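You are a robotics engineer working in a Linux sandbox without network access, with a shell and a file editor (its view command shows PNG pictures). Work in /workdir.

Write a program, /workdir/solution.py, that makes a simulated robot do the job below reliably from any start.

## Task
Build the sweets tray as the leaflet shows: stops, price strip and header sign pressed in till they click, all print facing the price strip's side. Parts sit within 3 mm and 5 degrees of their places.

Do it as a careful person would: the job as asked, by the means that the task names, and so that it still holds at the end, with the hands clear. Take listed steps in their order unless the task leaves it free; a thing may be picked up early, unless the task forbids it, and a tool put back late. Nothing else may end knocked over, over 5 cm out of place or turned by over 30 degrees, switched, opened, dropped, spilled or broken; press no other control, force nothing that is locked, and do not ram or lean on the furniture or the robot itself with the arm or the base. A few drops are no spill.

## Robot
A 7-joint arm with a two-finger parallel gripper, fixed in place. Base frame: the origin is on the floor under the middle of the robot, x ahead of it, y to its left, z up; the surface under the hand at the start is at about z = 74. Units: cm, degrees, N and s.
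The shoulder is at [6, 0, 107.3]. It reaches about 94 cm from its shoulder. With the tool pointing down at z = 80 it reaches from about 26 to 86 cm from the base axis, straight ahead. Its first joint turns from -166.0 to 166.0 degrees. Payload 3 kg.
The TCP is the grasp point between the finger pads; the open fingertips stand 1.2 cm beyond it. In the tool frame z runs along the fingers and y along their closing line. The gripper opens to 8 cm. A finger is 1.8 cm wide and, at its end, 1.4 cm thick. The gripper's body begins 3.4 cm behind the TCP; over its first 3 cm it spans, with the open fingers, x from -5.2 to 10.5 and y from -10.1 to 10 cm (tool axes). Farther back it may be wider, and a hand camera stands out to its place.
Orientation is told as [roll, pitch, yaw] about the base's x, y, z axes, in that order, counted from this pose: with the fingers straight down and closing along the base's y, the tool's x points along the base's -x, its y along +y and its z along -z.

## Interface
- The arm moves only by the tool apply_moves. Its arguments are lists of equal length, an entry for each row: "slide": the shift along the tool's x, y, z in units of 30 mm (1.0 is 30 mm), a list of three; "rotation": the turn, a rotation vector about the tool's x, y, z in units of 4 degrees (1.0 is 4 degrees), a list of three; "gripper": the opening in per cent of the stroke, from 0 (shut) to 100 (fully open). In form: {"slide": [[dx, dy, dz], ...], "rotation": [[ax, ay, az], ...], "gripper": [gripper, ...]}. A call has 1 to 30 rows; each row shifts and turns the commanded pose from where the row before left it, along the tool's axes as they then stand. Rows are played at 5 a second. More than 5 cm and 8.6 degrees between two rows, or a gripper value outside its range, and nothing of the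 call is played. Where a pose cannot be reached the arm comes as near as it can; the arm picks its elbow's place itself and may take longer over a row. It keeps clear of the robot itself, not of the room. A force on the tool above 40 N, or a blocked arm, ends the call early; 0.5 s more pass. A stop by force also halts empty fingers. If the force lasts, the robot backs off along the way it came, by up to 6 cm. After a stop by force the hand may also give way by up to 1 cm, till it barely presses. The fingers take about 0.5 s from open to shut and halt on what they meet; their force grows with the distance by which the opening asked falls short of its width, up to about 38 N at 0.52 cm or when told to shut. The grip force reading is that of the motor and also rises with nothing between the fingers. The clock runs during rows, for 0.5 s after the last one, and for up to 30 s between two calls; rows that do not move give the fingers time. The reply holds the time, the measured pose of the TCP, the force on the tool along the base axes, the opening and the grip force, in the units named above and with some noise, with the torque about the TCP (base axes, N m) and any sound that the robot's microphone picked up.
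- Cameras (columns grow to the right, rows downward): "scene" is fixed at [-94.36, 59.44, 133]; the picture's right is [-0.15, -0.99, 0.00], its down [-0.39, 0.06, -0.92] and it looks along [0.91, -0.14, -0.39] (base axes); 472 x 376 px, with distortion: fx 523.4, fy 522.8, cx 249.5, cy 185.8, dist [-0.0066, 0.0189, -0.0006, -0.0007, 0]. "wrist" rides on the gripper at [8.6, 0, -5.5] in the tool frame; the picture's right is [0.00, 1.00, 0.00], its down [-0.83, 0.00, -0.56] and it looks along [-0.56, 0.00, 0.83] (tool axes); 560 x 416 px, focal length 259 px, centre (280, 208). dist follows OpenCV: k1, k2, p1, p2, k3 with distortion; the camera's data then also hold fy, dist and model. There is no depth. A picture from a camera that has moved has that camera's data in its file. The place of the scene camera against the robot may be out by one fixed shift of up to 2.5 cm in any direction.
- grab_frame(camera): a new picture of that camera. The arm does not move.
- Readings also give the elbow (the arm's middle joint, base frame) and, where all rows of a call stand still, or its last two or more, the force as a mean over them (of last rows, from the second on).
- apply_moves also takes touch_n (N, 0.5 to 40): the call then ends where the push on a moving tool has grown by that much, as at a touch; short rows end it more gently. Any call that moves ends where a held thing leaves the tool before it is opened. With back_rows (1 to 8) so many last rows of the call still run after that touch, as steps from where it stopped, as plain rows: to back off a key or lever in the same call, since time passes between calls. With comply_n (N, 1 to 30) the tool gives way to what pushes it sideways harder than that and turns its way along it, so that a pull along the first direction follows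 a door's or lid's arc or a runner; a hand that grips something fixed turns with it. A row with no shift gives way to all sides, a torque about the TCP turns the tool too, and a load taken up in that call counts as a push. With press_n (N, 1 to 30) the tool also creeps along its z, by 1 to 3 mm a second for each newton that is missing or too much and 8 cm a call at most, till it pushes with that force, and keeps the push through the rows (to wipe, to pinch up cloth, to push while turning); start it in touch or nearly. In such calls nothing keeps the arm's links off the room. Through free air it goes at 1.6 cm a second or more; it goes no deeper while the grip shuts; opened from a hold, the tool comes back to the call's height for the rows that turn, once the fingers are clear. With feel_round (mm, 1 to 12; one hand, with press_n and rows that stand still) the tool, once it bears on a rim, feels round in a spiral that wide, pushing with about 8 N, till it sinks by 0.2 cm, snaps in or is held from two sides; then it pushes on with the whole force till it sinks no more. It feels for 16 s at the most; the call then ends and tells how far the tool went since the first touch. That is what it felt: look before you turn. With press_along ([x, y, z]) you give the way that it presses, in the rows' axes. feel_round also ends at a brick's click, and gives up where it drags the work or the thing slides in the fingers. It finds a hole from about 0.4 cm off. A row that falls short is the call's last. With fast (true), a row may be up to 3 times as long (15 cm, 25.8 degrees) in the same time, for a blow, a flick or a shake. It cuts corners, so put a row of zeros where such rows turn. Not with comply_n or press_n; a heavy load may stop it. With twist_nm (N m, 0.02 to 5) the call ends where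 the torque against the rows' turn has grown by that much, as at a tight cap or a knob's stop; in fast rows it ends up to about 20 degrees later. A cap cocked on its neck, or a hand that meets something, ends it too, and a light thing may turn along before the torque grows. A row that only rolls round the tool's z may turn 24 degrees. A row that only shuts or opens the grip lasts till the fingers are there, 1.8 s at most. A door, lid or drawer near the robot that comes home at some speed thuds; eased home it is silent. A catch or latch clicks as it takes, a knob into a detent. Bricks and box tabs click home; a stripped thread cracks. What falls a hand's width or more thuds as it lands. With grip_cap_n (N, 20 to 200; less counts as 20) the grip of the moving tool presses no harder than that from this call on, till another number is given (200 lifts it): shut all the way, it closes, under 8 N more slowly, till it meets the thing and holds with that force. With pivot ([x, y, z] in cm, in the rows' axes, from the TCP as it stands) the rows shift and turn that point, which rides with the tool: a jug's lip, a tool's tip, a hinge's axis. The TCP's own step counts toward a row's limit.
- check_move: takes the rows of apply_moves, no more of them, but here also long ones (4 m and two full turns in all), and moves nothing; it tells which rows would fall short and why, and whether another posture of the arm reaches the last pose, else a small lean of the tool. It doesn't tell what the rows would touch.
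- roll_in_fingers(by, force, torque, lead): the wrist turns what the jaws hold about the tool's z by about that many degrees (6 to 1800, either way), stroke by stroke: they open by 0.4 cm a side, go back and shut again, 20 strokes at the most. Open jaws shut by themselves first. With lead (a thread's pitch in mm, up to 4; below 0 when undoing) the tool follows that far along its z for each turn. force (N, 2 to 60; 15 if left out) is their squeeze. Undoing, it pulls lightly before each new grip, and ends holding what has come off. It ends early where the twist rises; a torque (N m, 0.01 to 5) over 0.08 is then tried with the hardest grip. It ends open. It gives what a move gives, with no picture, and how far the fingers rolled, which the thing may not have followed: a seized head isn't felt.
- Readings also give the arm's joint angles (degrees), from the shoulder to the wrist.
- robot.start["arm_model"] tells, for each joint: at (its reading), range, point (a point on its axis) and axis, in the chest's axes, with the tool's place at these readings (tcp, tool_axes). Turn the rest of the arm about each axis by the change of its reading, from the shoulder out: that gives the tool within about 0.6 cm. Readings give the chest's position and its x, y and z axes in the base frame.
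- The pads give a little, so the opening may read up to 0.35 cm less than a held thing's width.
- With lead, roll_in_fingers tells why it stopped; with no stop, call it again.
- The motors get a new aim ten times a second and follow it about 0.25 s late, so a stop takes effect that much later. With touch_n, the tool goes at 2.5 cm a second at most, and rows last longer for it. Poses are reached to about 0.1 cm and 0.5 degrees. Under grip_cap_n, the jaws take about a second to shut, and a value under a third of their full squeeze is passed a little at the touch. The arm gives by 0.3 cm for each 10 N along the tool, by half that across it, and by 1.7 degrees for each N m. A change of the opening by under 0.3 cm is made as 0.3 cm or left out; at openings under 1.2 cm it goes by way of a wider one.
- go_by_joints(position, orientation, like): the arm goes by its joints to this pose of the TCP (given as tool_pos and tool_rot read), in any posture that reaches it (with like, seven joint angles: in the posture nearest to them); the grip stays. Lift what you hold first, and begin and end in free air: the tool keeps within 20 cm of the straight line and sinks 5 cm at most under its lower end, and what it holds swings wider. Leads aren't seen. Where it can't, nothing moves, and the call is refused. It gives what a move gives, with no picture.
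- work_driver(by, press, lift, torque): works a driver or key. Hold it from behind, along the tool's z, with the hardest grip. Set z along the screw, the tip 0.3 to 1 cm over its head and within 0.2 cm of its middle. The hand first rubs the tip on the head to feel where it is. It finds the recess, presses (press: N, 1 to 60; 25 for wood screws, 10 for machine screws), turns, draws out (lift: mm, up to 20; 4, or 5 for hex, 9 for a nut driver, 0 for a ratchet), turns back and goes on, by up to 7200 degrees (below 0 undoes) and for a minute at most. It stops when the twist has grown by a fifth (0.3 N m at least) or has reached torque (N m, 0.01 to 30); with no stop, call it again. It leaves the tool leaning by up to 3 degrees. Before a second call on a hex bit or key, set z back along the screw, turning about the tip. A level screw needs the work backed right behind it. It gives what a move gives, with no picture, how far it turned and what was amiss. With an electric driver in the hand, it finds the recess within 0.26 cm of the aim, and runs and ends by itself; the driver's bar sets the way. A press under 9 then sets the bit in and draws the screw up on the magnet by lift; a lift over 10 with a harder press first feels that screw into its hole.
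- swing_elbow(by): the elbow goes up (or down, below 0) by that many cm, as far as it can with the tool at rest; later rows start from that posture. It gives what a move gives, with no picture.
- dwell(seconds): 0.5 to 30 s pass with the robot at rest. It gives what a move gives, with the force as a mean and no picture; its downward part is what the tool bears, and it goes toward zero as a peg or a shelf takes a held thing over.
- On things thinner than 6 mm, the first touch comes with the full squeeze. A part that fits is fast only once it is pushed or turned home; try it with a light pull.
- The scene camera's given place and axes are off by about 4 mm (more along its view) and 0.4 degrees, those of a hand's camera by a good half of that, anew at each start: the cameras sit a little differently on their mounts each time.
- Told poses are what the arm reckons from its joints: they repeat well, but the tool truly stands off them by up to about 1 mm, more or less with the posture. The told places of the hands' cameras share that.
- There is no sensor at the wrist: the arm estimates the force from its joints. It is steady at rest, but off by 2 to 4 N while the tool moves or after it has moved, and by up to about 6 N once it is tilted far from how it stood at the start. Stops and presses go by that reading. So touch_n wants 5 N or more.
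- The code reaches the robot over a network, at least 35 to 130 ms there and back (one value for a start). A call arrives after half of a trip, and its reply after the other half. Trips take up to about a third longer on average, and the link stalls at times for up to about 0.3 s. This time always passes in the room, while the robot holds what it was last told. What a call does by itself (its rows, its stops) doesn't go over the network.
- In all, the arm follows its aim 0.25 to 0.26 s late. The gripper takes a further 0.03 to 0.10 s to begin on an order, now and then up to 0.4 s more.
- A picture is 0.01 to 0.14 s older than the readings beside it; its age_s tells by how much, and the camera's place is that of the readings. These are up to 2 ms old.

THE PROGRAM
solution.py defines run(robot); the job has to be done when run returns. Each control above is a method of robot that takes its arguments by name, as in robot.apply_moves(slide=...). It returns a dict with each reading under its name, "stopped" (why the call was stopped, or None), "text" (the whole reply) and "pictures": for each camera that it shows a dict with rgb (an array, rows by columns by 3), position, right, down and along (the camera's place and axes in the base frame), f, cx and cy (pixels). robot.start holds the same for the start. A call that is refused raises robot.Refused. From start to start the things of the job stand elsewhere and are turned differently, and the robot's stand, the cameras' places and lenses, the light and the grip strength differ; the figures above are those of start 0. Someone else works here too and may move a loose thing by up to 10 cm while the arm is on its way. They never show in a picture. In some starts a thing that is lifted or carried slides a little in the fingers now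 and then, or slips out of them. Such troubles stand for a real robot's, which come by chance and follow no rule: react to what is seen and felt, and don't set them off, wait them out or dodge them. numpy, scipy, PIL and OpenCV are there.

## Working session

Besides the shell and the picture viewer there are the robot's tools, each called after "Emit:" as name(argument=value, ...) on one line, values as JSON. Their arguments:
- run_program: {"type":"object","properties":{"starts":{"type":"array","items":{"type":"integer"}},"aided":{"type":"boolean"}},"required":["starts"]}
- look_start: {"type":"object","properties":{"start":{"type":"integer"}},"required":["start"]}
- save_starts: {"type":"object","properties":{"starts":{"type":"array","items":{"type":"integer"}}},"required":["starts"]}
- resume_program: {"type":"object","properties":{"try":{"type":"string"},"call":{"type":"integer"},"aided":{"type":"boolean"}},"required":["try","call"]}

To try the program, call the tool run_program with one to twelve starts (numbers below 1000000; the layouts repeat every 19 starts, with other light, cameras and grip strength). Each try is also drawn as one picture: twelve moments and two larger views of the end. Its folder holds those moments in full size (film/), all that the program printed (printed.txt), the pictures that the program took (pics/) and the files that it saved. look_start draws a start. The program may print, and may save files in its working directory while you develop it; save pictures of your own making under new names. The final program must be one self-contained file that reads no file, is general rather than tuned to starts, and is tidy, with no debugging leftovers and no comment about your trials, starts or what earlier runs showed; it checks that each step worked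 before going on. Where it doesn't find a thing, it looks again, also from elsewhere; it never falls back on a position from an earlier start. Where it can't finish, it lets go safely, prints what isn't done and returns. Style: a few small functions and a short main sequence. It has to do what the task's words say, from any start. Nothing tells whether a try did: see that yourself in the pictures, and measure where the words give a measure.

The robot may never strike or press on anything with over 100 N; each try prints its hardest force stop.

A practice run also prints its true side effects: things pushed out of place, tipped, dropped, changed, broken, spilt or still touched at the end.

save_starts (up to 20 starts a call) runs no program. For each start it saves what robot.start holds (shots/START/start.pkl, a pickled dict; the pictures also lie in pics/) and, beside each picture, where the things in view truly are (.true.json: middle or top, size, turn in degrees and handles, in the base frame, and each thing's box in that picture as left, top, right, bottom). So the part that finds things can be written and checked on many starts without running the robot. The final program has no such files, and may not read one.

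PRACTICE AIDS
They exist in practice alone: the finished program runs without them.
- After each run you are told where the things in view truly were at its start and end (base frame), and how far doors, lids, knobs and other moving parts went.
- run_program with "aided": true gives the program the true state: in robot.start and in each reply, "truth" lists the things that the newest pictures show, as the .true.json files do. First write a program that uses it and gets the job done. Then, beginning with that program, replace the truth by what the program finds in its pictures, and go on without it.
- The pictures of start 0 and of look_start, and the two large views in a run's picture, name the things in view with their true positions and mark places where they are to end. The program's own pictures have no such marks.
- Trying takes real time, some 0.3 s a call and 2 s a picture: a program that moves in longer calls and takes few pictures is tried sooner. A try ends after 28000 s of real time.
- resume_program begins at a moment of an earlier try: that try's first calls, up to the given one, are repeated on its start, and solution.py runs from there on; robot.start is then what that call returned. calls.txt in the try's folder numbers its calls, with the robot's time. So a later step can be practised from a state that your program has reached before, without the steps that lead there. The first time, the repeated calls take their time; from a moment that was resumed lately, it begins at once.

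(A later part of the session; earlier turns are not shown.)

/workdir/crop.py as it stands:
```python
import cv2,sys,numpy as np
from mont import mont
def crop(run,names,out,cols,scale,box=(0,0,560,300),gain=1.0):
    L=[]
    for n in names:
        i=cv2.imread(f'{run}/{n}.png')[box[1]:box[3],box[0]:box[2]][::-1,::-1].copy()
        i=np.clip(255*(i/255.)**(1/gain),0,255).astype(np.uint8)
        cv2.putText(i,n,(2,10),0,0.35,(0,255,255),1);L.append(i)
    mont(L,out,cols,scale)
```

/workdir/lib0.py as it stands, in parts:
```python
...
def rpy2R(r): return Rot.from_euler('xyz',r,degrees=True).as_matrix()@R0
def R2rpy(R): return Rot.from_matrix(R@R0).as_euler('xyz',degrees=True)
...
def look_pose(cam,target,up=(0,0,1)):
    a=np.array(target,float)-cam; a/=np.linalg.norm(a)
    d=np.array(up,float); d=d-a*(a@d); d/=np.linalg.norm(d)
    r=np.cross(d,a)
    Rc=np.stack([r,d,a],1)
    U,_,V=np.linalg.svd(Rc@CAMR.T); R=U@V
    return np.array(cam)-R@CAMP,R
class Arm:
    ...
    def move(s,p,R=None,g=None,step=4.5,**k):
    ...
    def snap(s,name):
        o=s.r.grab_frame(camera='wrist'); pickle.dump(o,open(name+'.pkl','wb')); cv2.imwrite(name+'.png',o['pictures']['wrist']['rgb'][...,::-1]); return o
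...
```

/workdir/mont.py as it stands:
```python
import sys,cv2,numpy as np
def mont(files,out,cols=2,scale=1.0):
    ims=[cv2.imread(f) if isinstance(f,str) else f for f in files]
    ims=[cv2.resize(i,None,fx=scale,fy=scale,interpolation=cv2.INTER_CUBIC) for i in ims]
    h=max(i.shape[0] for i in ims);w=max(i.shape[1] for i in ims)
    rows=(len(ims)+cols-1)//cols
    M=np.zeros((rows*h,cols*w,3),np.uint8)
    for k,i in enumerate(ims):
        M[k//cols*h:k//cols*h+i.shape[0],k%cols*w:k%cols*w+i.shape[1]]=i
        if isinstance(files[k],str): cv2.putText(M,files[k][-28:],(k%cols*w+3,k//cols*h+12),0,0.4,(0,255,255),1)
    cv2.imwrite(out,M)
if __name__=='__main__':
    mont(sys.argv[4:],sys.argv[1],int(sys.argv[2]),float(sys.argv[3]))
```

View /workdir/v/a.png

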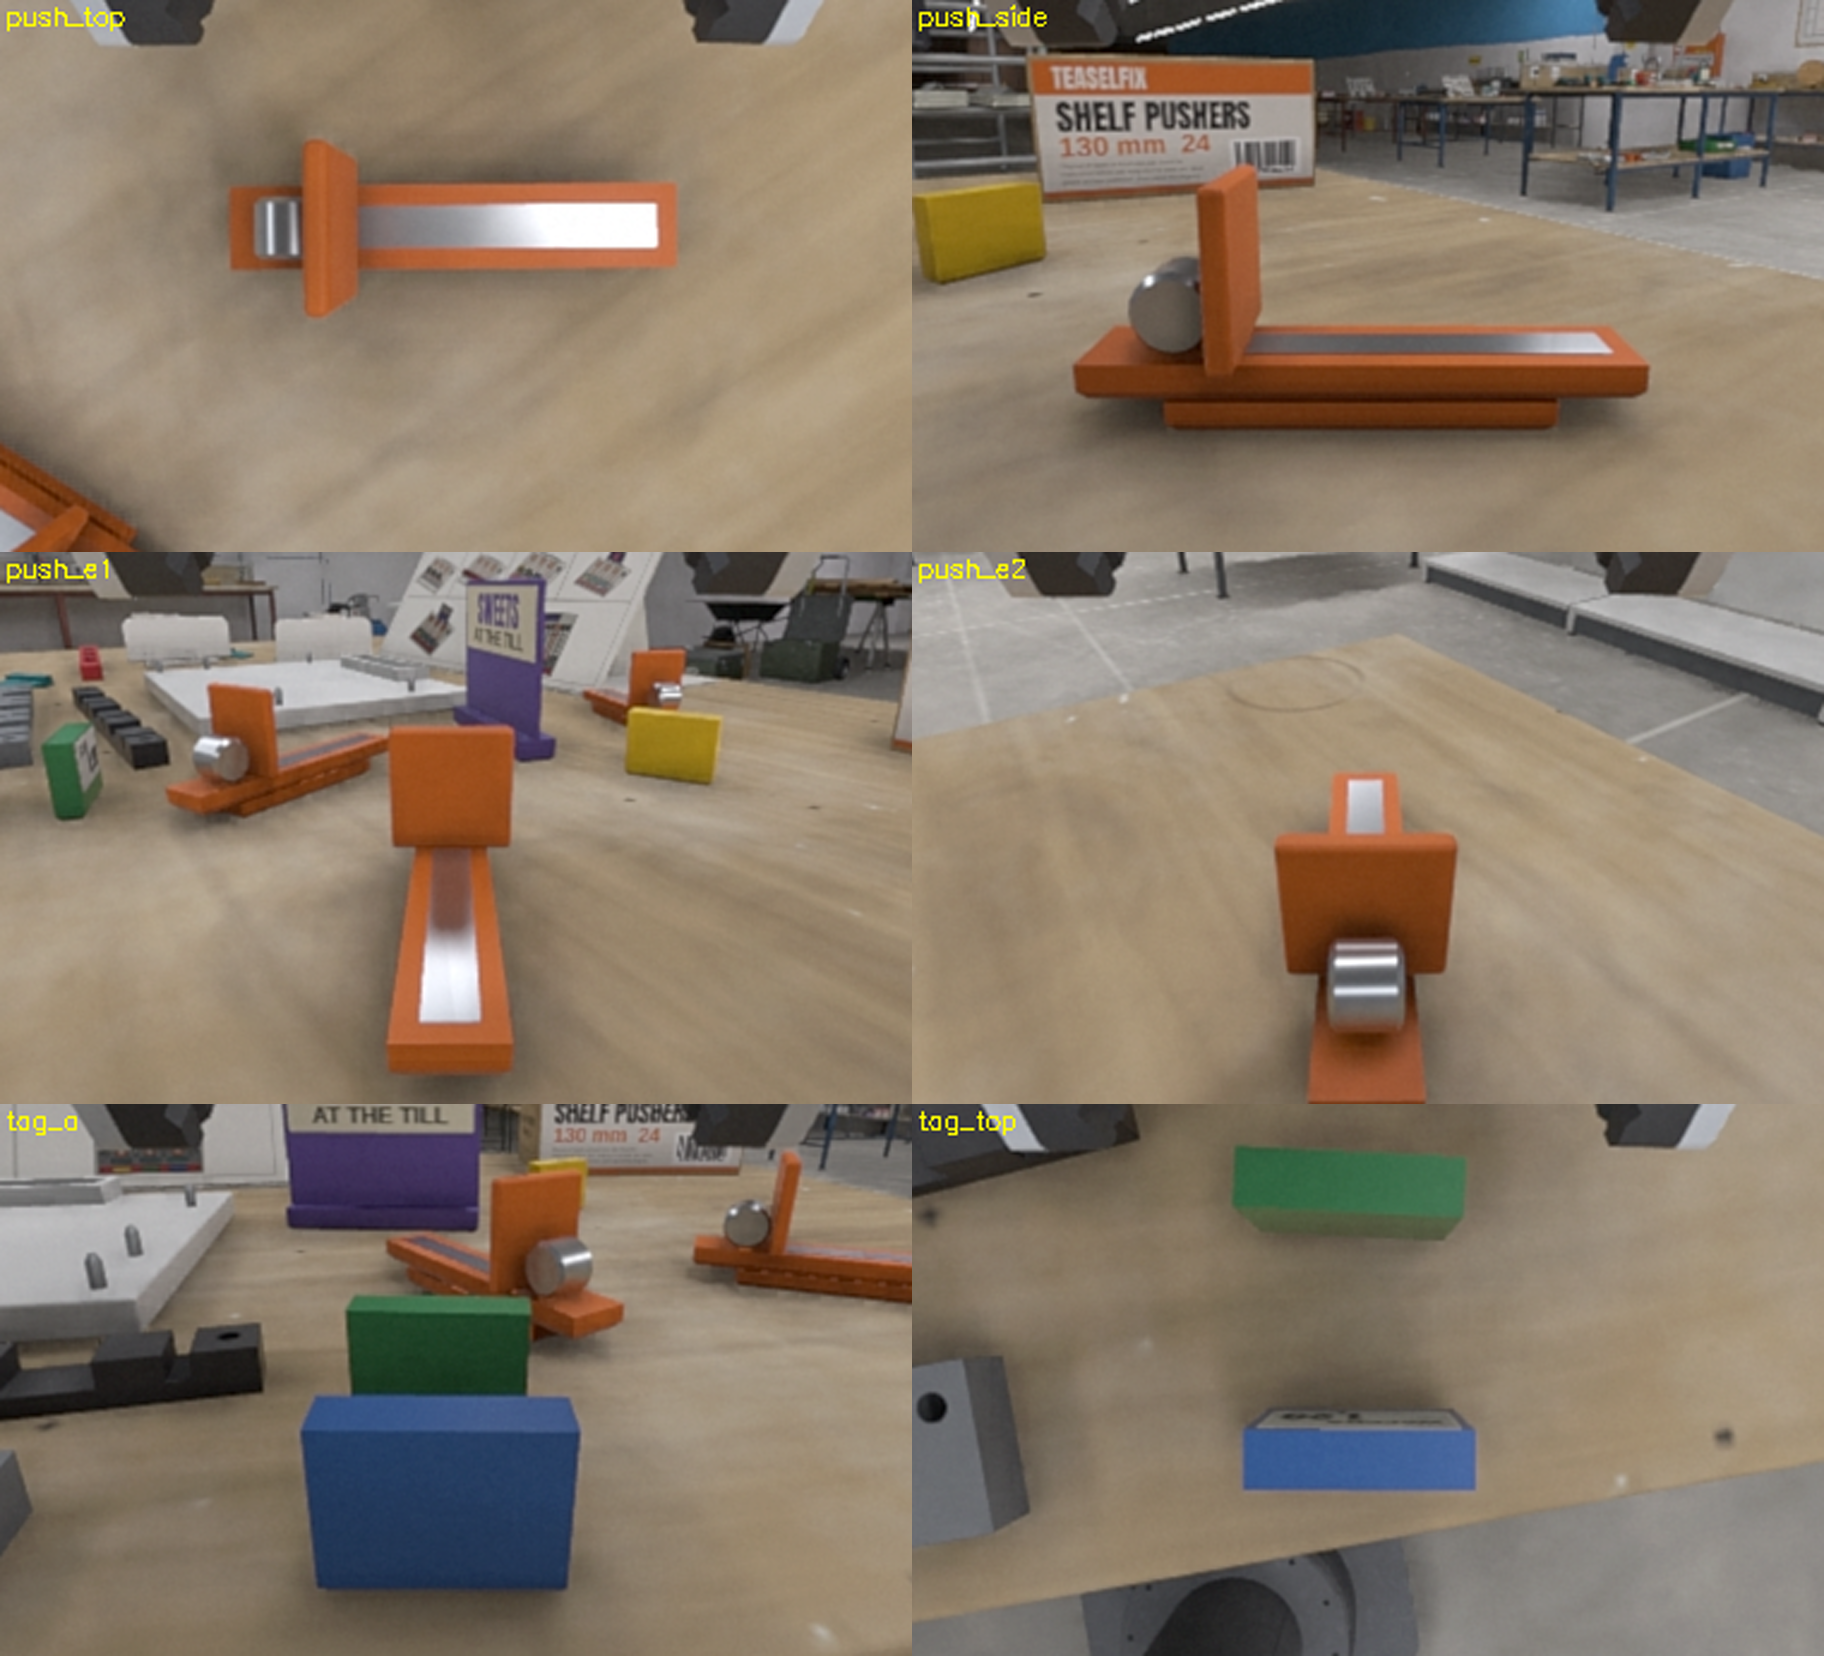

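View /workdir/v/b.png

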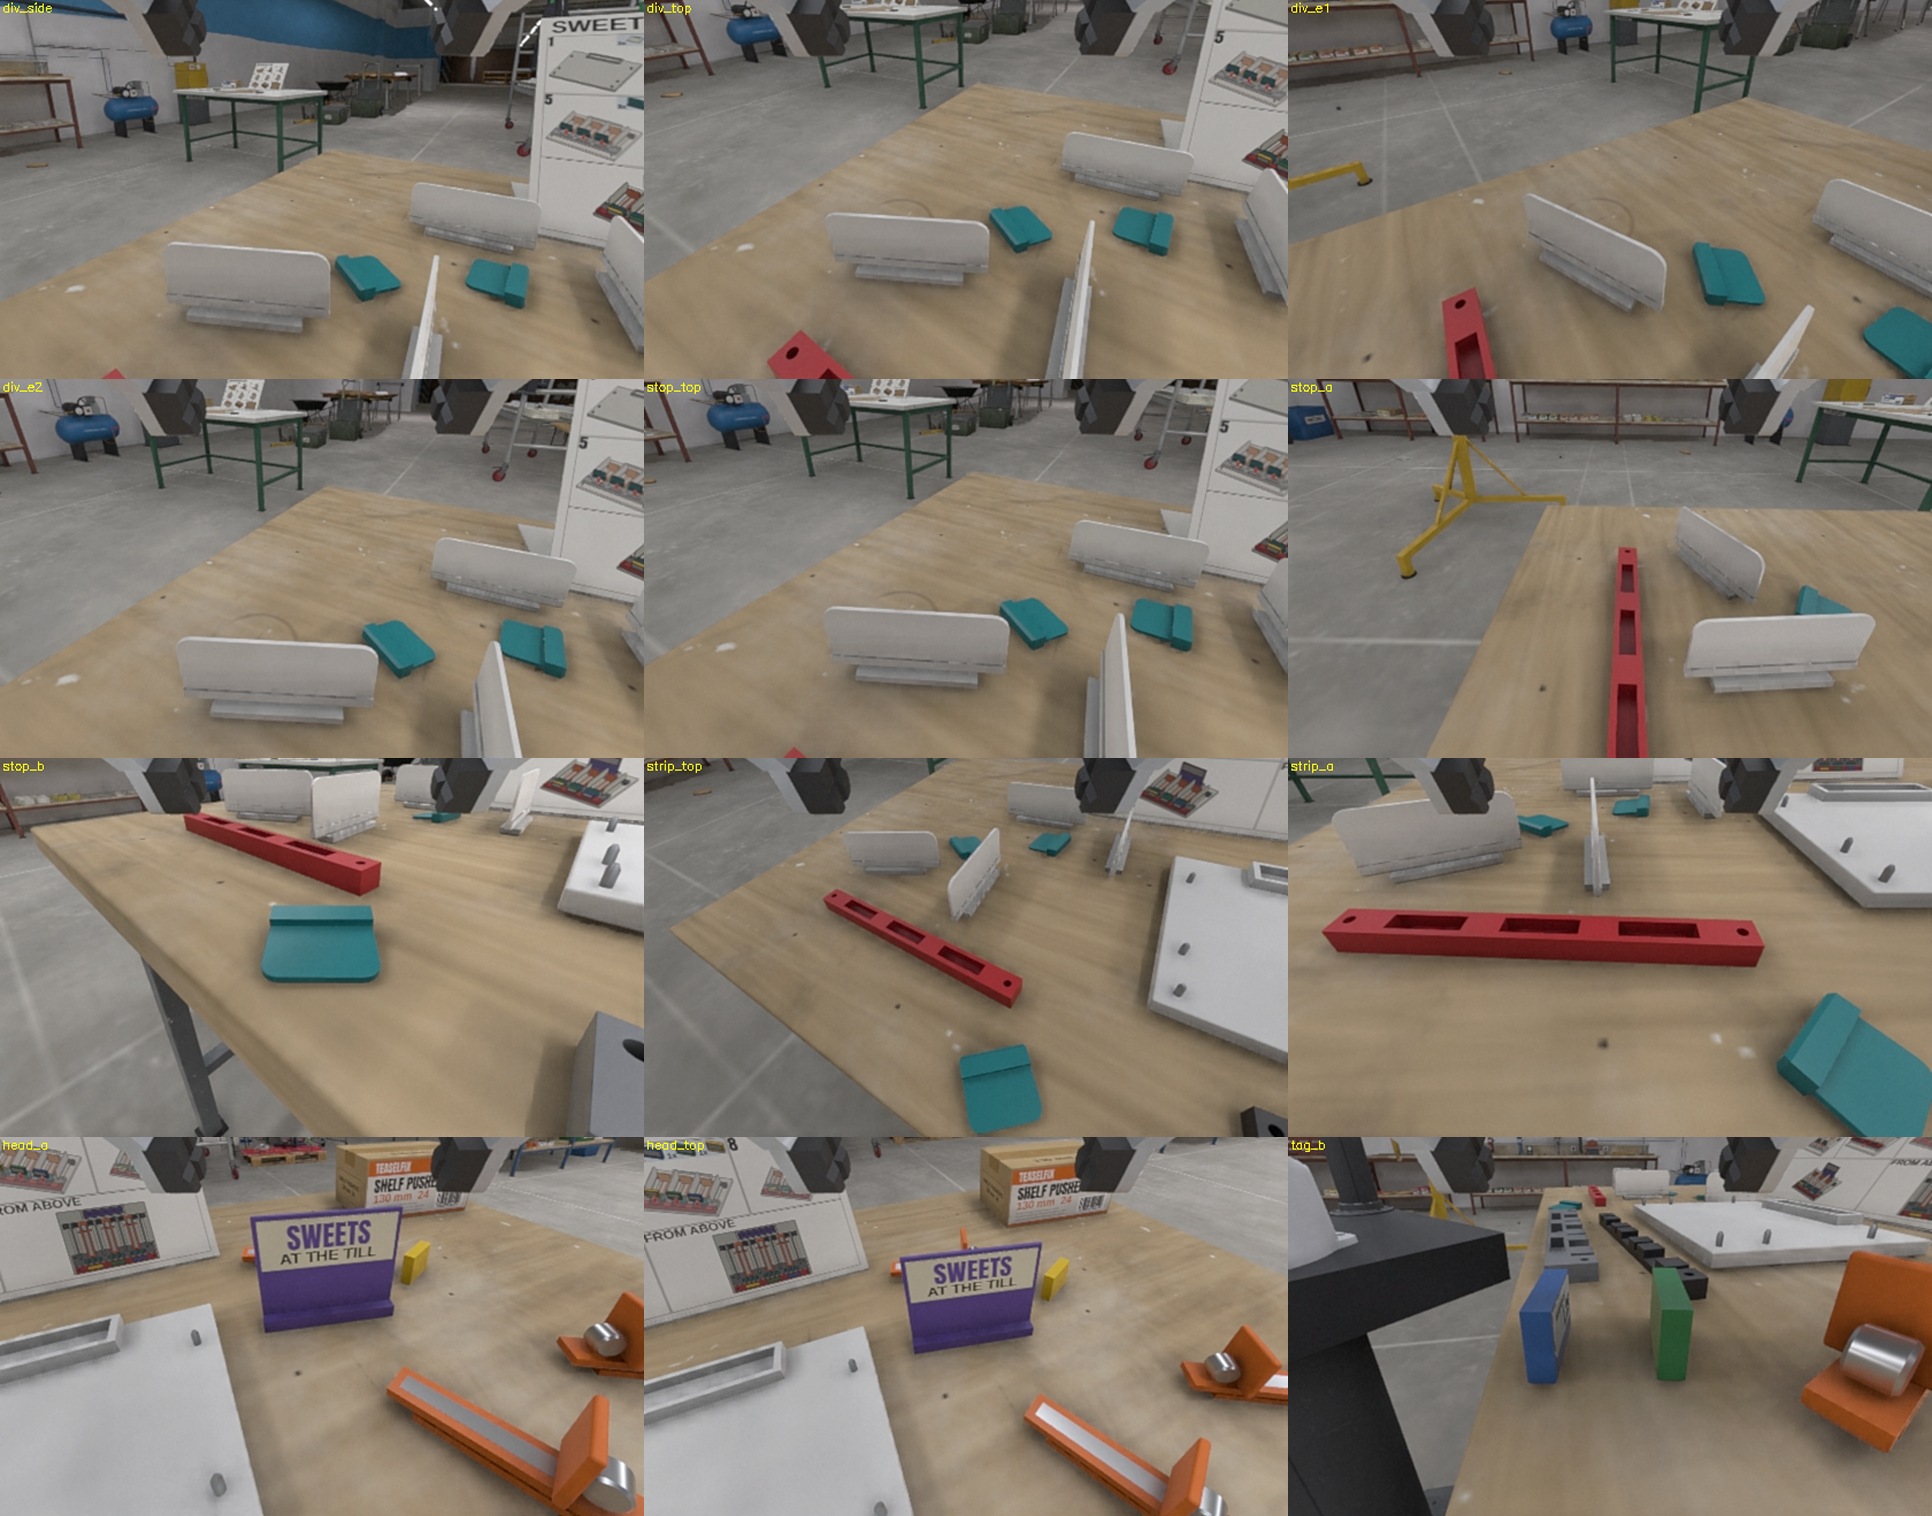

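```bash
cd /workdir; python3 - <<'E'
import cv2,numpy as np
from mont import mont
L=[]
for s,(u,v) in {5:(490,185),6:(420,270),7:(320,375),8:(480,222),9:(360,325),14:(385,232),2:(255,378),4:(300,365),15:(205,360),12:(205,360)}.items():
    i=cv2.imread(f'shots/{s}/pics/000_wrist.png'); i=cv2.copyMakeBorder(i,60,60,60,60,0)[v+10:v+110,u+10:u+110][::-1,::-1].copy()
    i=cv2.resize(i,None,fx=3.6,fy=3.6,interpolation=cv2.INTER_CUBIC); i=np.clip(i*1.4,0,255).astype(np.uint8); cv2.putText(i,str(s),(5,20),0,0.7,(0,255,255),2);L.append(i)
mont(L,'v/a.png',5,1)
r='runs/003_start18/'
a=cv2.imread(r+'r0_3.png')[::-1,::-1][150:320,190:380]; b=cv2.imread(r+'r2_0.png')[::-1,::-1][130:300,160:360]
mont([np.clip(a*1.5,0,255).astype(np.uint8),np.clip(b*1.5,0,255).astype(np.uint8)],'v/b.png',2,4.5)
E
```

```text
(no output)
```

View /workdir/v/a.png

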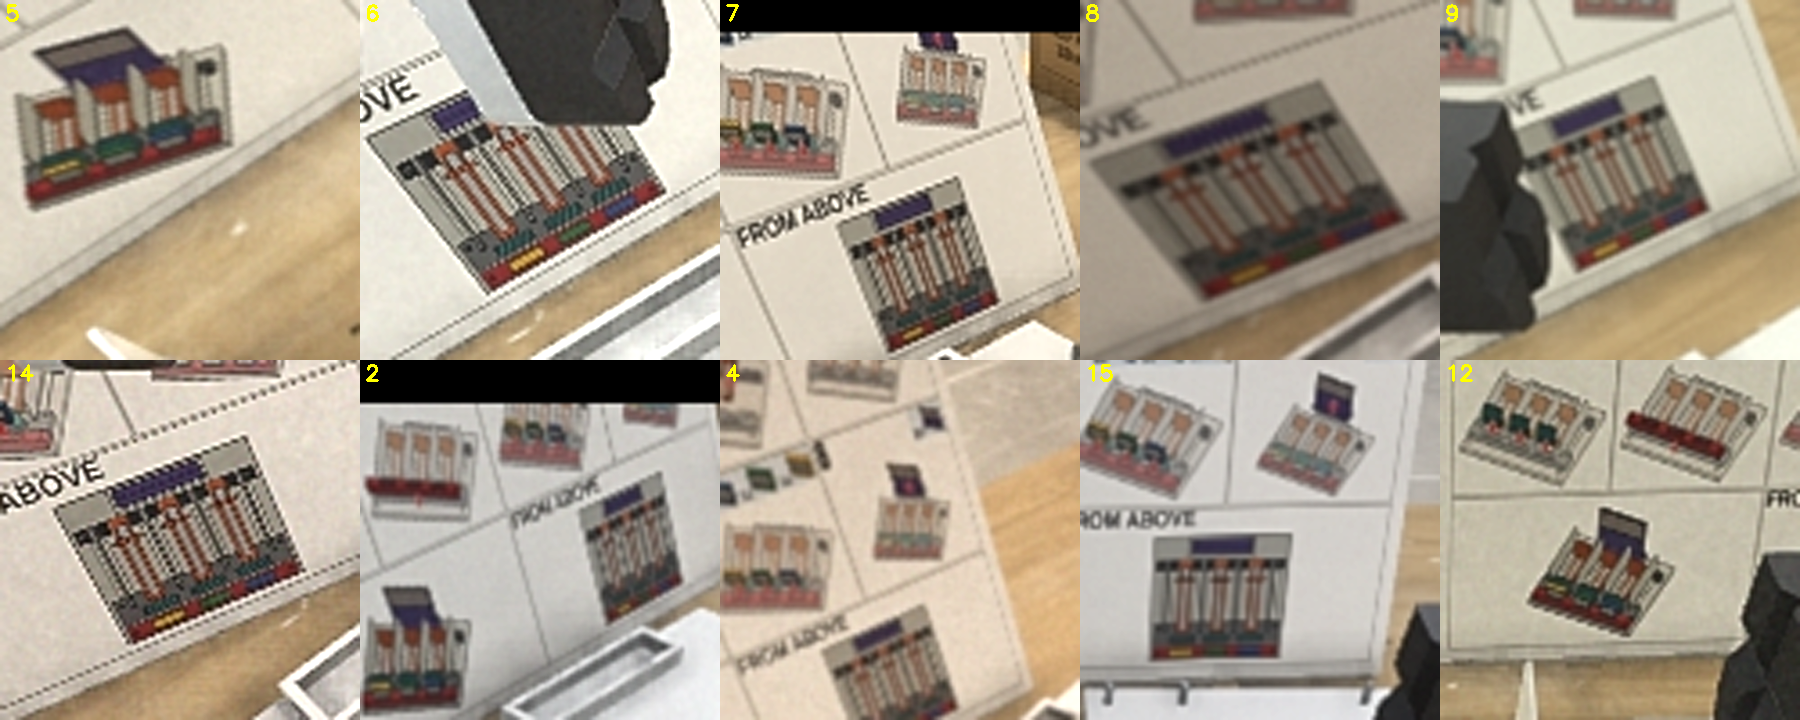

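View /workdir/v/b.png

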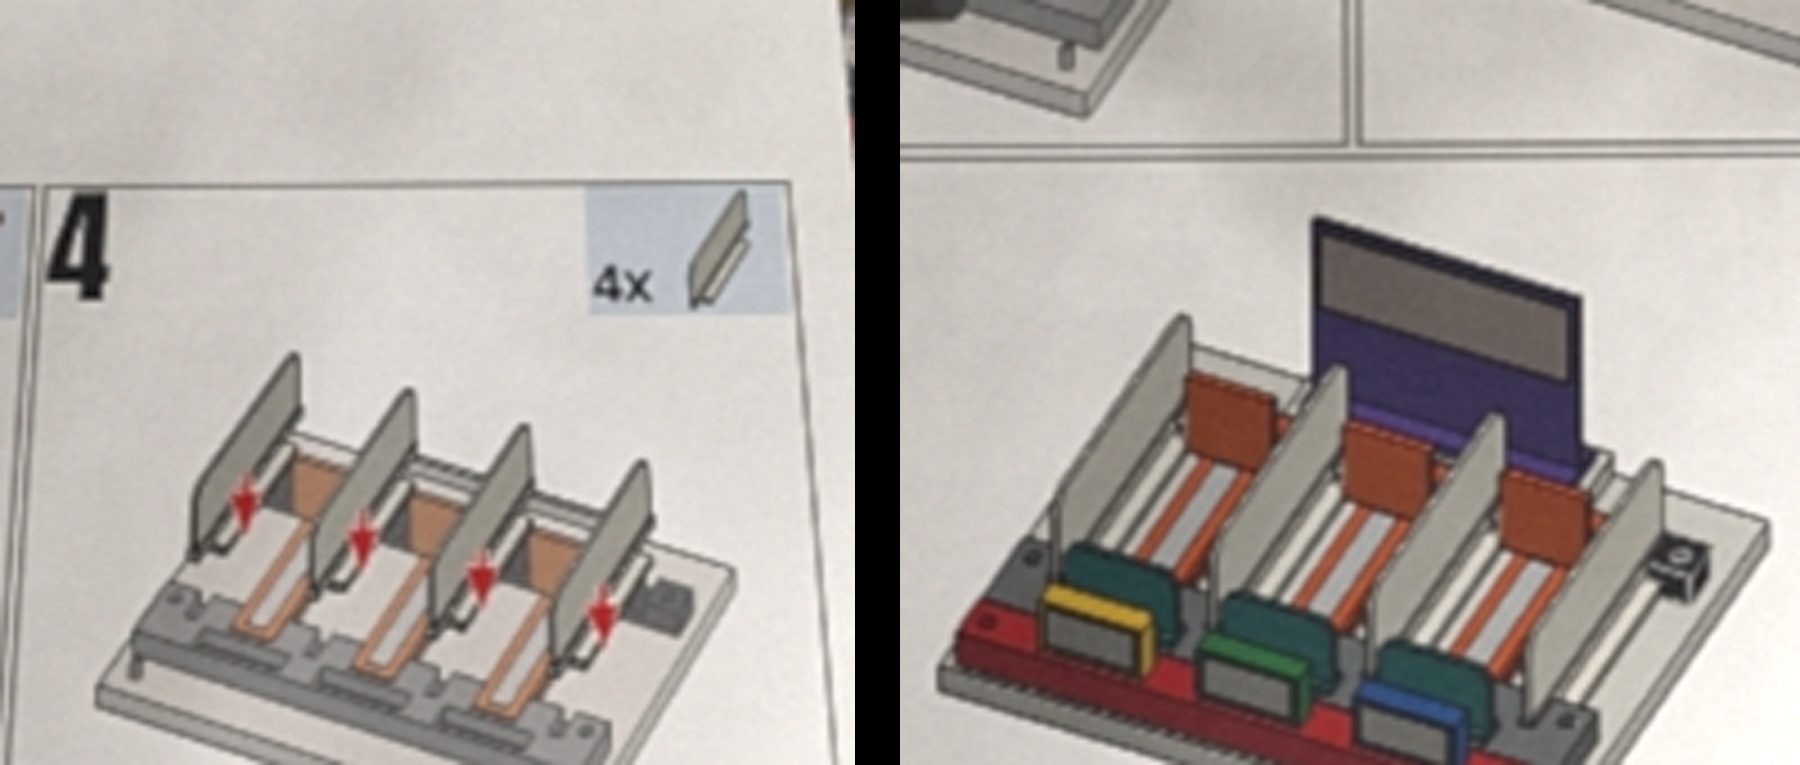

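```bash
cd /workdir; cat >> lib0.py <<'E'
class Kin:
    def __init__(s,start):
        m=start['arm_model']; o=np.array(start['chest position'])
        s.q0=np.radians(m['at']); s.lo,s.hi=np.radians(m['range']).T
        s.pt=np.array(m['point'])+o; s.ax=np.array(m['axis']); s.ax/=np.linalg.norm(s.ax,axis=1)[:,None]
        s.tcp=np.array(m['tcp'])+o; s.R=np.array(m['tool_axes']).T
    def fk(s,q):
        Rs=Rot.from_rotvec(s.ax*(q-s.q0)[:,None]).as_matrix(); R=np.eye(3);t=np.zeros(3);P=[];A=[]
        for Ri,p,a in zip(Rs,s.pt,s.ax):
            P.append(R@p+t);A.append(R@a); t=t+R@(p-Ri@p); R=R@Ri
        return R@s.tcp+t,R@s.R,np.array(P),np.array(A)
    def ik(s,p,R):
        az=np.arctan2(p[1],p[0]-6); yaw=np.arctan2(-R[1,1]*0-R[0,1],R[1,1])
        q7=(az-yaw+np.radians(225))%(2*np.pi)-np.radians(225)
        q=np.array([az,0.4,0,1.9,0,0.8,q7])
        for i in range(60):
            tp,tR,P,A=s.fk(q); e=np.r_[(p-tp)/30,Rot.from_matrix(R@tR.T).as_rotvec()]
            if np.abs(e).max()<1e-3: return np.degrees(q)
            J=np.c_[np.cross(A,tp-P)/30,A].T; W=np.array([1,1,.3,1,1,1,1]); J=J*W
            dq=W*(J.T@np.linalg.solve(J@J.T+1e-3*np.eye(6),e)); q=np.clip(q+dq*min(1,0.4/np.abs(dq).max()),s.lo,s.hi)
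        return None
def orbit2(A,t,az,el,d,name,safe=97,off=8):
    t=np.array(t,float);a,e=np.radians([az,el])
    v=np.array([np.cos(a)*np.cos(e),np.sin(a)*np.cos(e),-np.sin(e)])
    e2=e-np.radians(off); v2=np.array([np.cos(a)*np.cos(e2),np.sin(a)*np.cos(e2),-np.sin(e2)])
    up=np.array([np.cos(a)*np.sin(e2),np.sin(a)*np.sin(e2),np.cos(e2)])
    c=t-v*d
    p,R=look_pose(c,c+v2,up)
    K=Kin(A.r.start); hi=np.array([p[0],p[1],max(safe,p[2])])
    q=K.ik(hi,R); q2=K.ik(p,R)
    if q is None or q2 is None: print(name,'no ik'); return
    if A.p[2]<safe: A.move([A.p[0],A.p[1],safe])
    try: o=A.r.go_by_joints(position=list(map(float,hi)),orientation=list(map(float,R2rpy(R))),like=list(map(float,q)))
    except Exception as e: print(name,e); return
    A.p=np.array(o['tool_pos']);A.R=rpy2R(o['tool_rot'])
    A.move(p,R); A.r.dwell(seconds=0.5)
    o=A.snap(name); print(name,np.round(q2),o['joint angles'],np.round(np.array(o['tool_pos'])-p,2)); return o
E
cat lib0.py > solution.py; cat >> solution.py <<'E'
def run(robot):
    A=Arm(robot)
    O=lambda *a,**k: orbit2(A,*a,**k)
    d=[4.4,69.2,76.5]
    O(d,68,90,17,'div_top',off=0)
    O(d,68,45,13,'div_side')
    O(d,248,35,14,'div_side2')
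    O(d,158,35,16,'div_e1')
    O(d,-22,35,16,'div_e2')
    O([28.9,74.1,76.5],48,30,14,'div2_side')
    s=[9.6,39.7,74.5]
    O(s,86,90,13,'stop_top',off=0)
    O(s,176,45,12,'stop_a')
    O(s,-4,40,12,'stop_b')
    O(s,266,45,12,'stop_c')
    O([3,52,75],45,90,17,'strip_top',off=0)
    O([3,52,75],45,55,17,'strip_a')
    O([3,52,75],135,65,20,'strip_b')
    O([57,28,78],30,45,18,'head_a')
    O([57,28,78],30,90,20,'head_top',off=0)
    O([57,28,78],120,35,18,'head_b')
    O([57,28,78],210,35,18,'head_c')
    O([43.6,10.7,76],215,40,12,'tag_f')
    u=np.array([0.734,-0.679,0]);n=np.array([0.679,0.734,0]);z=np.array([0,0,1.])
    b=np.array([52.4,59.7,74.3]);up=n*0.41+z*0.912
    O(b+u*-9+up*4.5,47,55,10.5,'leaf1',off=22)
    O(b+u*10+up*4.5,47,55,10.5,'leaf2',off=22)
    O([40,40,75],45,60,35,'end')
    for g in (100,50,0):
        A.g=g; robot.apply_moves(slide=[[0,0,0]]*4,rotation=[[0,0,0]]*4,gripper=[g]*4); o=A.snap(f'grip{g}'); print(o['text'])
E
```

```text
(no output)
```

Emit:
run_program(starts=[18], aided=true)

```text
start 18: the program crashed; ended at 4 s after 4 calls; force stops 0; side effects: none; picture: runs/005_start18/film.png
truly, at the start (base frame, cm): display tray base middle [40.2, 40.2, 75.5], turned -45.0 degrees; narrow notched rail middle [33.0, 25.4, 74.8], turned -41.0 degrees; wide notched rail middle [25.0, 23.6, 74.8], turned -45.0 degrees; lane divider middle [34.0, 61.9, 77.1], turned -43.0 degrees; lane divider middle [28.9, 74.1, 77.1], turned 48.0 degrees; lane divider middle [14.0, 60.7, 77.1], turned -41.0 degrees; lane divider middle [4.4, 69.2, 77.1], turned -112.0 degrees; spring pusher middle [52.6, 15.1, 76.9], turned 160.0 degrees; price tag middle [71.6, 21.3, 75.8], turned 162.0 degrees; spring pusher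 middle [70.3, 35.6, 76.9], turned -155.0 degrees; price tag middle [43.6, 10.7, 75.8], turned 122.0 degrees; spring pusher middle [63.5, 3.0, 76.9], turned 12.0 degrees; price tag middle [39.2, 7.4, 75.8], turned 125.0 degrees; front stop middle [15.4, 71.2, 74.5], turned 99.0 degrees; front stop middle [26.6, 67.6, 74.5], turned -143.0 degrees; front stop middle [9.6, 39.7, 74.5], turned -4.0 degrees
truly, at the end (base frame, cm): display tray base middle [40.2, 40.2, 75.5], turned -45.0 degrees; narrow notched rail middle [33.0, 25.4, 74.8], turned -41.0 degrees; wide notched rail middle [25.0, 23.6, 74.8], turned -45.0 degrees; lane divider middle [34.0, 61.9, 77.1], turned -43.0 degrees; lane divider middle [28.9, 74.1, 77.1], turned 48.0 degrees; lane divider middle [14.0, 60.7, 77.1], turned -41.0 degrees; lane divider middle [4.4, 69.2, 77.1], turned -112.0 degrees; spring pusher middle [52.6, 15.1, 76.9], turned 160.0 degrees; price tag middle [71.6, 21.3, 75.8], turned 162.0 degrees; spring pusher middle [70.3, 35.6, 76.9], turned -155.0 degrees; price tag middle [43.6, 10.7, 75.8], turned 122.0 degrees; spring pusher middle [63.5, 3.0, 76.9], turned 12.0 degrees; price tag middle [39.2, 7.4, 75.8], turned 125.0 degrees; front stop middle [15.4, 71.2, 74.5], turned 99.0 degrees; front stop middle [26.6, 67.6, 74.5], turned -143.0 degrees; front stop middle [9.6, 39.7, 74.5], turned -4.0 degrees
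div_top no ik
Traceback (most recent call last):
  File "solution.py", line 100, in run
    O(d,68,45,13,'div_side')
    ~^^^^^^^^^^^^^^^^^^^^^^^
  File "solution.py", line 97, in <lambda>
    O=lambda *a,**k: orbit2(A,*a,**k)
                     ~~~~~~^^^^^^^^^^
  File "solution.py", line 94, in orbit2
    o=A.snap(name); print(name,np.round(q2),o['joint angles'],np.round(np.array(o['tool_pos'])-p,2)); return o
                                            ~^^^^^^^^^^^^^^^^
KeyError: 'joint angles'
```

```bash
cd /workdir; sed -i "s/o\['joint angles'\],np.round(np.array(o\['tool_pos'\])-p,2)/A.last['joint angles']/" lib0.py solution.py; sed -i "s/O(d,68,90,17,'div_top',off=0)/O(d,68,85,18,'div_top',off=25)/; s/O(\[57,28,78\],30,90,20,'head_top',off=0)/O([57,28,78],30,90,22,'head_top',off=20)/" solution.py; python3 -c "
import pickle;o=pickle.load(open('runs/005_start18/div_side.pkl','rb'));print(o.keys(),o['text'])"
```

```text
dict_keys(['stopped', 'text', 'taken', 'truth', 'pictures']) taken
```

Emit:
run_program(starts=[18], aided=true)

```text
start 18: the program ran to its end; ended at 122 s after 95 calls; force stops 2, the hardest at 40 N; side effects: none; picture: runs/006_start18/film.png
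truly, at the start (base frame, cm): display tray base middle [40.2, 40.2, 75.5], turned -45.0 degrees; narrow notched rail middle [33.0, 25.4, 74.8], turned -41.0 degrees; wide notched rail middle [25.0, 23.6, 74.8], turned -45.0 degrees; lane divider middle [34.0, 61.9, 77.1], turned -43.0 degrees; lane divider middle [28.9, 74.1, 77.1], turned 48.0 degrees; lane divider middle [14.0, 60.7, 77.1], turned -41.0 degrees; lane divider middle [4.4, 69.2, 77.1], turned -112.0 degrees; spring pusher middle [52.6, 15.1, 76.9], turned 160.0 degrees; price tag middle [71.6, 21.3, 75.8], turned 162.0 degrees; spring pusher middle [70.3, 35.6, 76.9], turned -155.0 degrees; price tag middle [43.6, 10.7, 75.8], turned 122.0 degrees; spring pusher middle [63.5, 3.0, 76.9], turned 12.0 degrees; price tag middle [39.2, 7.4, 75.8], turned 125.0 degrees; front stop middle [15.4, 71.2, 74.5], turned 99.0 degrees; front stop middle [26.6, 67.6, 74.5], turned -143.0 degrees; front stop middle [9.6, 39.7, 74.5], turned -4.0 degrees
truly, at the end (base frame, cm): display tray base middle [40.2, 40.2, 75.5], turned -45.0 degrees; narrow notched rail middle [33.0, 25.4, 74.8], turned -41.0 degrees; wide notched rail middle [25.0, 23.6, 74.8], turned -45.0 degrees; lane divider middle [34.0, 61.9, 77.1], turned -43.0 degrees; lane divider middle [28.9, 74.1, 77.1], turned 48.0 degrees; lane divider middle [14.0, 60.7, 77.1], turned -41.0 degrees; lane divider middle [4.4, 69.2, 77.1], turned -112.0 degrees; spring pusher middle [52.6, 15.1, 76.9], turned 160.0 degrees; price tag middle [71.6, 21.3, 75.8], turned 162.0 degrees; spring pusher middle [70.3, 35.6, 76.9], turned -155.0 degrees; price tag middle [43.6, 10.7, 75.8], turned 122.0 degrees; spring pusher middle [63.5, 3.0, 76.9], turned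 12.0 degrees; price tag middle [39.2, 7.4, 75.8], turned 125.0 degrees; front stop middle [15.4, 71.2, 74.5], turned 99.0 degrees; front stop middle [26.6, 67.6, 74.5], turned -143.0 degrees; front stop middle [9.6, 39.7, 74.5], turned -4.0 degrees
14.  -0. 133.  -1.  34. -41.] [93.3, 14.2, 0.1, 132.6, -1.3, 34.1, -40.2]
head_a [ 29.  14.   0. 139.   2.   7.  -3.] [37.5, 14.6, -7.1, 138.9, 11.3, 7.7, -10.0]
head_top [29. 35. -0. 88. -0. 71. -1.] [29.2, 34.9, -0.3, 87.3, 0.0, 71.8, -0.9]
head_b [  16.   26.    2.  114.   35.   53. -127.] [14.0, 25.6, 4.0, 114.0, 34.0, 52.3, -126.3]
head_c [  29.   45.   -0.   77.   -0.   87. -181.] [26.5, 45.3, 3.5, 77.0, -2.7, 86.9, -179.5]
tag_f [  18.   13.   -0.  143.   -9.   48. -190.] [17.7, 13.0, 0.1, 142.8, -9.4, 47.8, -189.4]
ERR 3.0863286924902047 t: 105.3
tool_pos: [49.84, 70.15, 88.39]
tool_rot: [0.2, -23.1, 46.9]
contact_force: [2.4, -1.9, 2.8]
moment: [-0.02, 0.44, 0.1]
width: 7.99
grip_force: 0.0
joint angles: [59.5, 53.9, -1.6, 70.9, -5.9, 32.6, 16.2]
elbow: [21.59, 26.1, 119.19]
joints allow a turn about the tool's z of: [120.0, -250.0]
chest position: [0.01, -0.0, 107.28]
chest axes: [[1.0, 0.0, 0.0], [0.0, 1.0, 0.0001], [0.0, -0.0001, 1.0]]
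stops so far: 1, the hardest at 40 N
stopped in row 3: the force on the tool passed its limit at 40 N (the readings are from after the stop); the commanded pose is now the measured one
leaf1 [59. 57. -1. 70. -7. 31. 17.] [59.5, 53.9, -1.6, 70.9, -5.9, 32.6, 16.2]
ERR 1.4279703004106843 t: 110.2
tool_pos: [63.87, 57.44, 86.71]
tool_rot: [0.5, -23.3, 47.1]
contact_force: [-1.0, 0.1, -0.8]
moment: [-0.22, 0.0, -0.2]
width: 7.99
grip_force: 0.1
joint angles: [43.5, 52.8, 1.6, 76.0, 0.8, 28.0, -3.7]
elbow: [27.69, 20.91, 119.91]
joints allow a turn about the tool's z of: [140.0, -230.0]
chest position: [0.02, 0.02, 107.28]
chest axes: [[1.0, -0.0001, -0.0001], [0.0001, 1.0, -0.0002], [0.0001, 0.0002, 1.0]]
stops so far: 2, the hardest at 40 N
stopped in row 3: the force on the tool passed its limit at 40 N (the readings are from after the stop); the commanded pose is now the measured one
leaf2 [45. 54.  0. 76.  2. 27. -4.] [43.5, 52.8, 1.6, 76.0, 0.8, 28.0, -3.7]
ERR 0.6908690179766419 t: 112.6
tool_pos: [63.94, 57.54, 97.68]
tool_rot: [0.4, -23.8, 47.1]
contact_force: [1.2, -0.3, 1.4]
moment: [-0.08, 0.2, -0.04]
width: 7.99
grip_force: 0.0
joint angles: [43.3, 43.5, 1.8, 75.7, 0.4, 37.1, -3.0]
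elbow: [26.01, 19.19, 124.59]
joints allow a turn about the tool's z of: [140.0, -230.0]
chest position: [-0.0, -0.0, 107.28]
chest axes: [[1.0, 0.0, 0.0], [0.0, 1.0, 0.0], [0.0, 0.0, 1.0]]
stops so far: 2, the hardest at 40 N
end [ 51. -15.  -0. 147.  -1.  44.   6.] [50.2, -15.2, 0.4, 147.1, -0.4, 44.2, 6.1]
taken
taken
taken
```

```bash
cd /workdir; grep -E "^(div|stop_|strip)" runs/006_start18/printed.txt; python3 -c "
from crop import *
r='runs/006_start18'
crop(r,['div_side','div_side2','div_e1','div_e2','div_top','div2_side'],'v/a.png',2,2.2,(80,60,480,290),1.0)
crop(r,['stop_top','stop_a','stop_b','stop_c','tag_f','head_b'],'v/b.png',3,2.2,(140,60,420,290),1.2)
crop(r,['strip_top','strip_a','head_a','head_c','leaf1','leaf2'],'v/c.png',2,1.6,(0,0,560,300),1.2)
"
```

```text
div_top [89. 52.  0. 65.  1. 66. 20.] [88.9, 52.3, 0.1, 65.3, 1.8, 66.1, 19.9]
div_side [ 93.  39.  -2. 105. -18.  20.  40.] [93.8, 38.9, -3.1, 105.1, -16.9, 19.3, 38.9]
div_side2 no ik
div_e1 [  82.   37.    3.  101.   41.   41. -105.] [77.8, 37.5, 7.9, 101.3, 38.1, 39.6, -103.9]
div_e2 no ik
div2_side [ 79.  46.  -8.  94. -44.  12.  68.] [81.2, 46.5, -10.8, 94.7, -40.4, 11.6, 65.6]
stop_top [ 85.  30.  -0. 122.  -1.  62.  -0.] [82.4, 30.5, 2.6, 121.8, -1.8, 62.0, 0.4]
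stop_a [  83.   12.    3.  151.   49.   25. -136.] [79.3, 11.8, 6.2, 151.1, 47.1, 24.7, -135.1]
stop_b no ik
stop_c [  85.   14.   -0.  146.   -1.   40. -181.] [81.5, 14.0, 3.1, 145.3, -2.3, 39.9, -179.3]
strip_top [ 83.  35.   1. 105.  21.  69.  26.] [80.1, 35.5, 4.1, 104.6, 19.6, 68.7, 26.9]
strip_a [ 95.  16.  -1. 137. -18.  21.  65.] [98.0, 16.1, -4.2, 137.4, -15.2, 21.4, 62.9]
strip_b [ 94.  14.  -0. 133.  -1.  34. -41.] [93.3, 14.2, 0.1, 132.6, -1.3, 34.1, -40.2][ WARN:0@0.011] global loadsave.cpp:275 findDecoder imread_('runs/006_start18/div_side2.png'): can't open/read file: check file path/integrity
Traceback (most recent call last):
  File "<string>", line 4, in <module>
    crop(r,['div_side','div_side2','div_e1','div_e2','div_top','div2_side'],'v/a.png',2,2.2,(80,60,480,290),1.0)
    ~~~~^^^^^^^^^^^^^^^^^^^^^^^^^^^^^^^^^^^^^^^^^^^^^^^^^^^^^^^^^^^^^^^^^^^^^^^^^^^^^^^^^^^^^^^^^^^^^^^^^^^^^^^^
  File "/workdir/crop.py", line 6, in crop
    i=cv2.imread(f'{run}/{n}.png')[box[1]:box[3],box[0]:box[2]][::-1,::-1].copy()
      ~~~~~~~~~~~~~~~~~~~~~~~~~~~~^^^^^^^^^^^^^^^^^^^^^^^^^^^^^
TypeError: 'NoneType' object is not subscriptable
```

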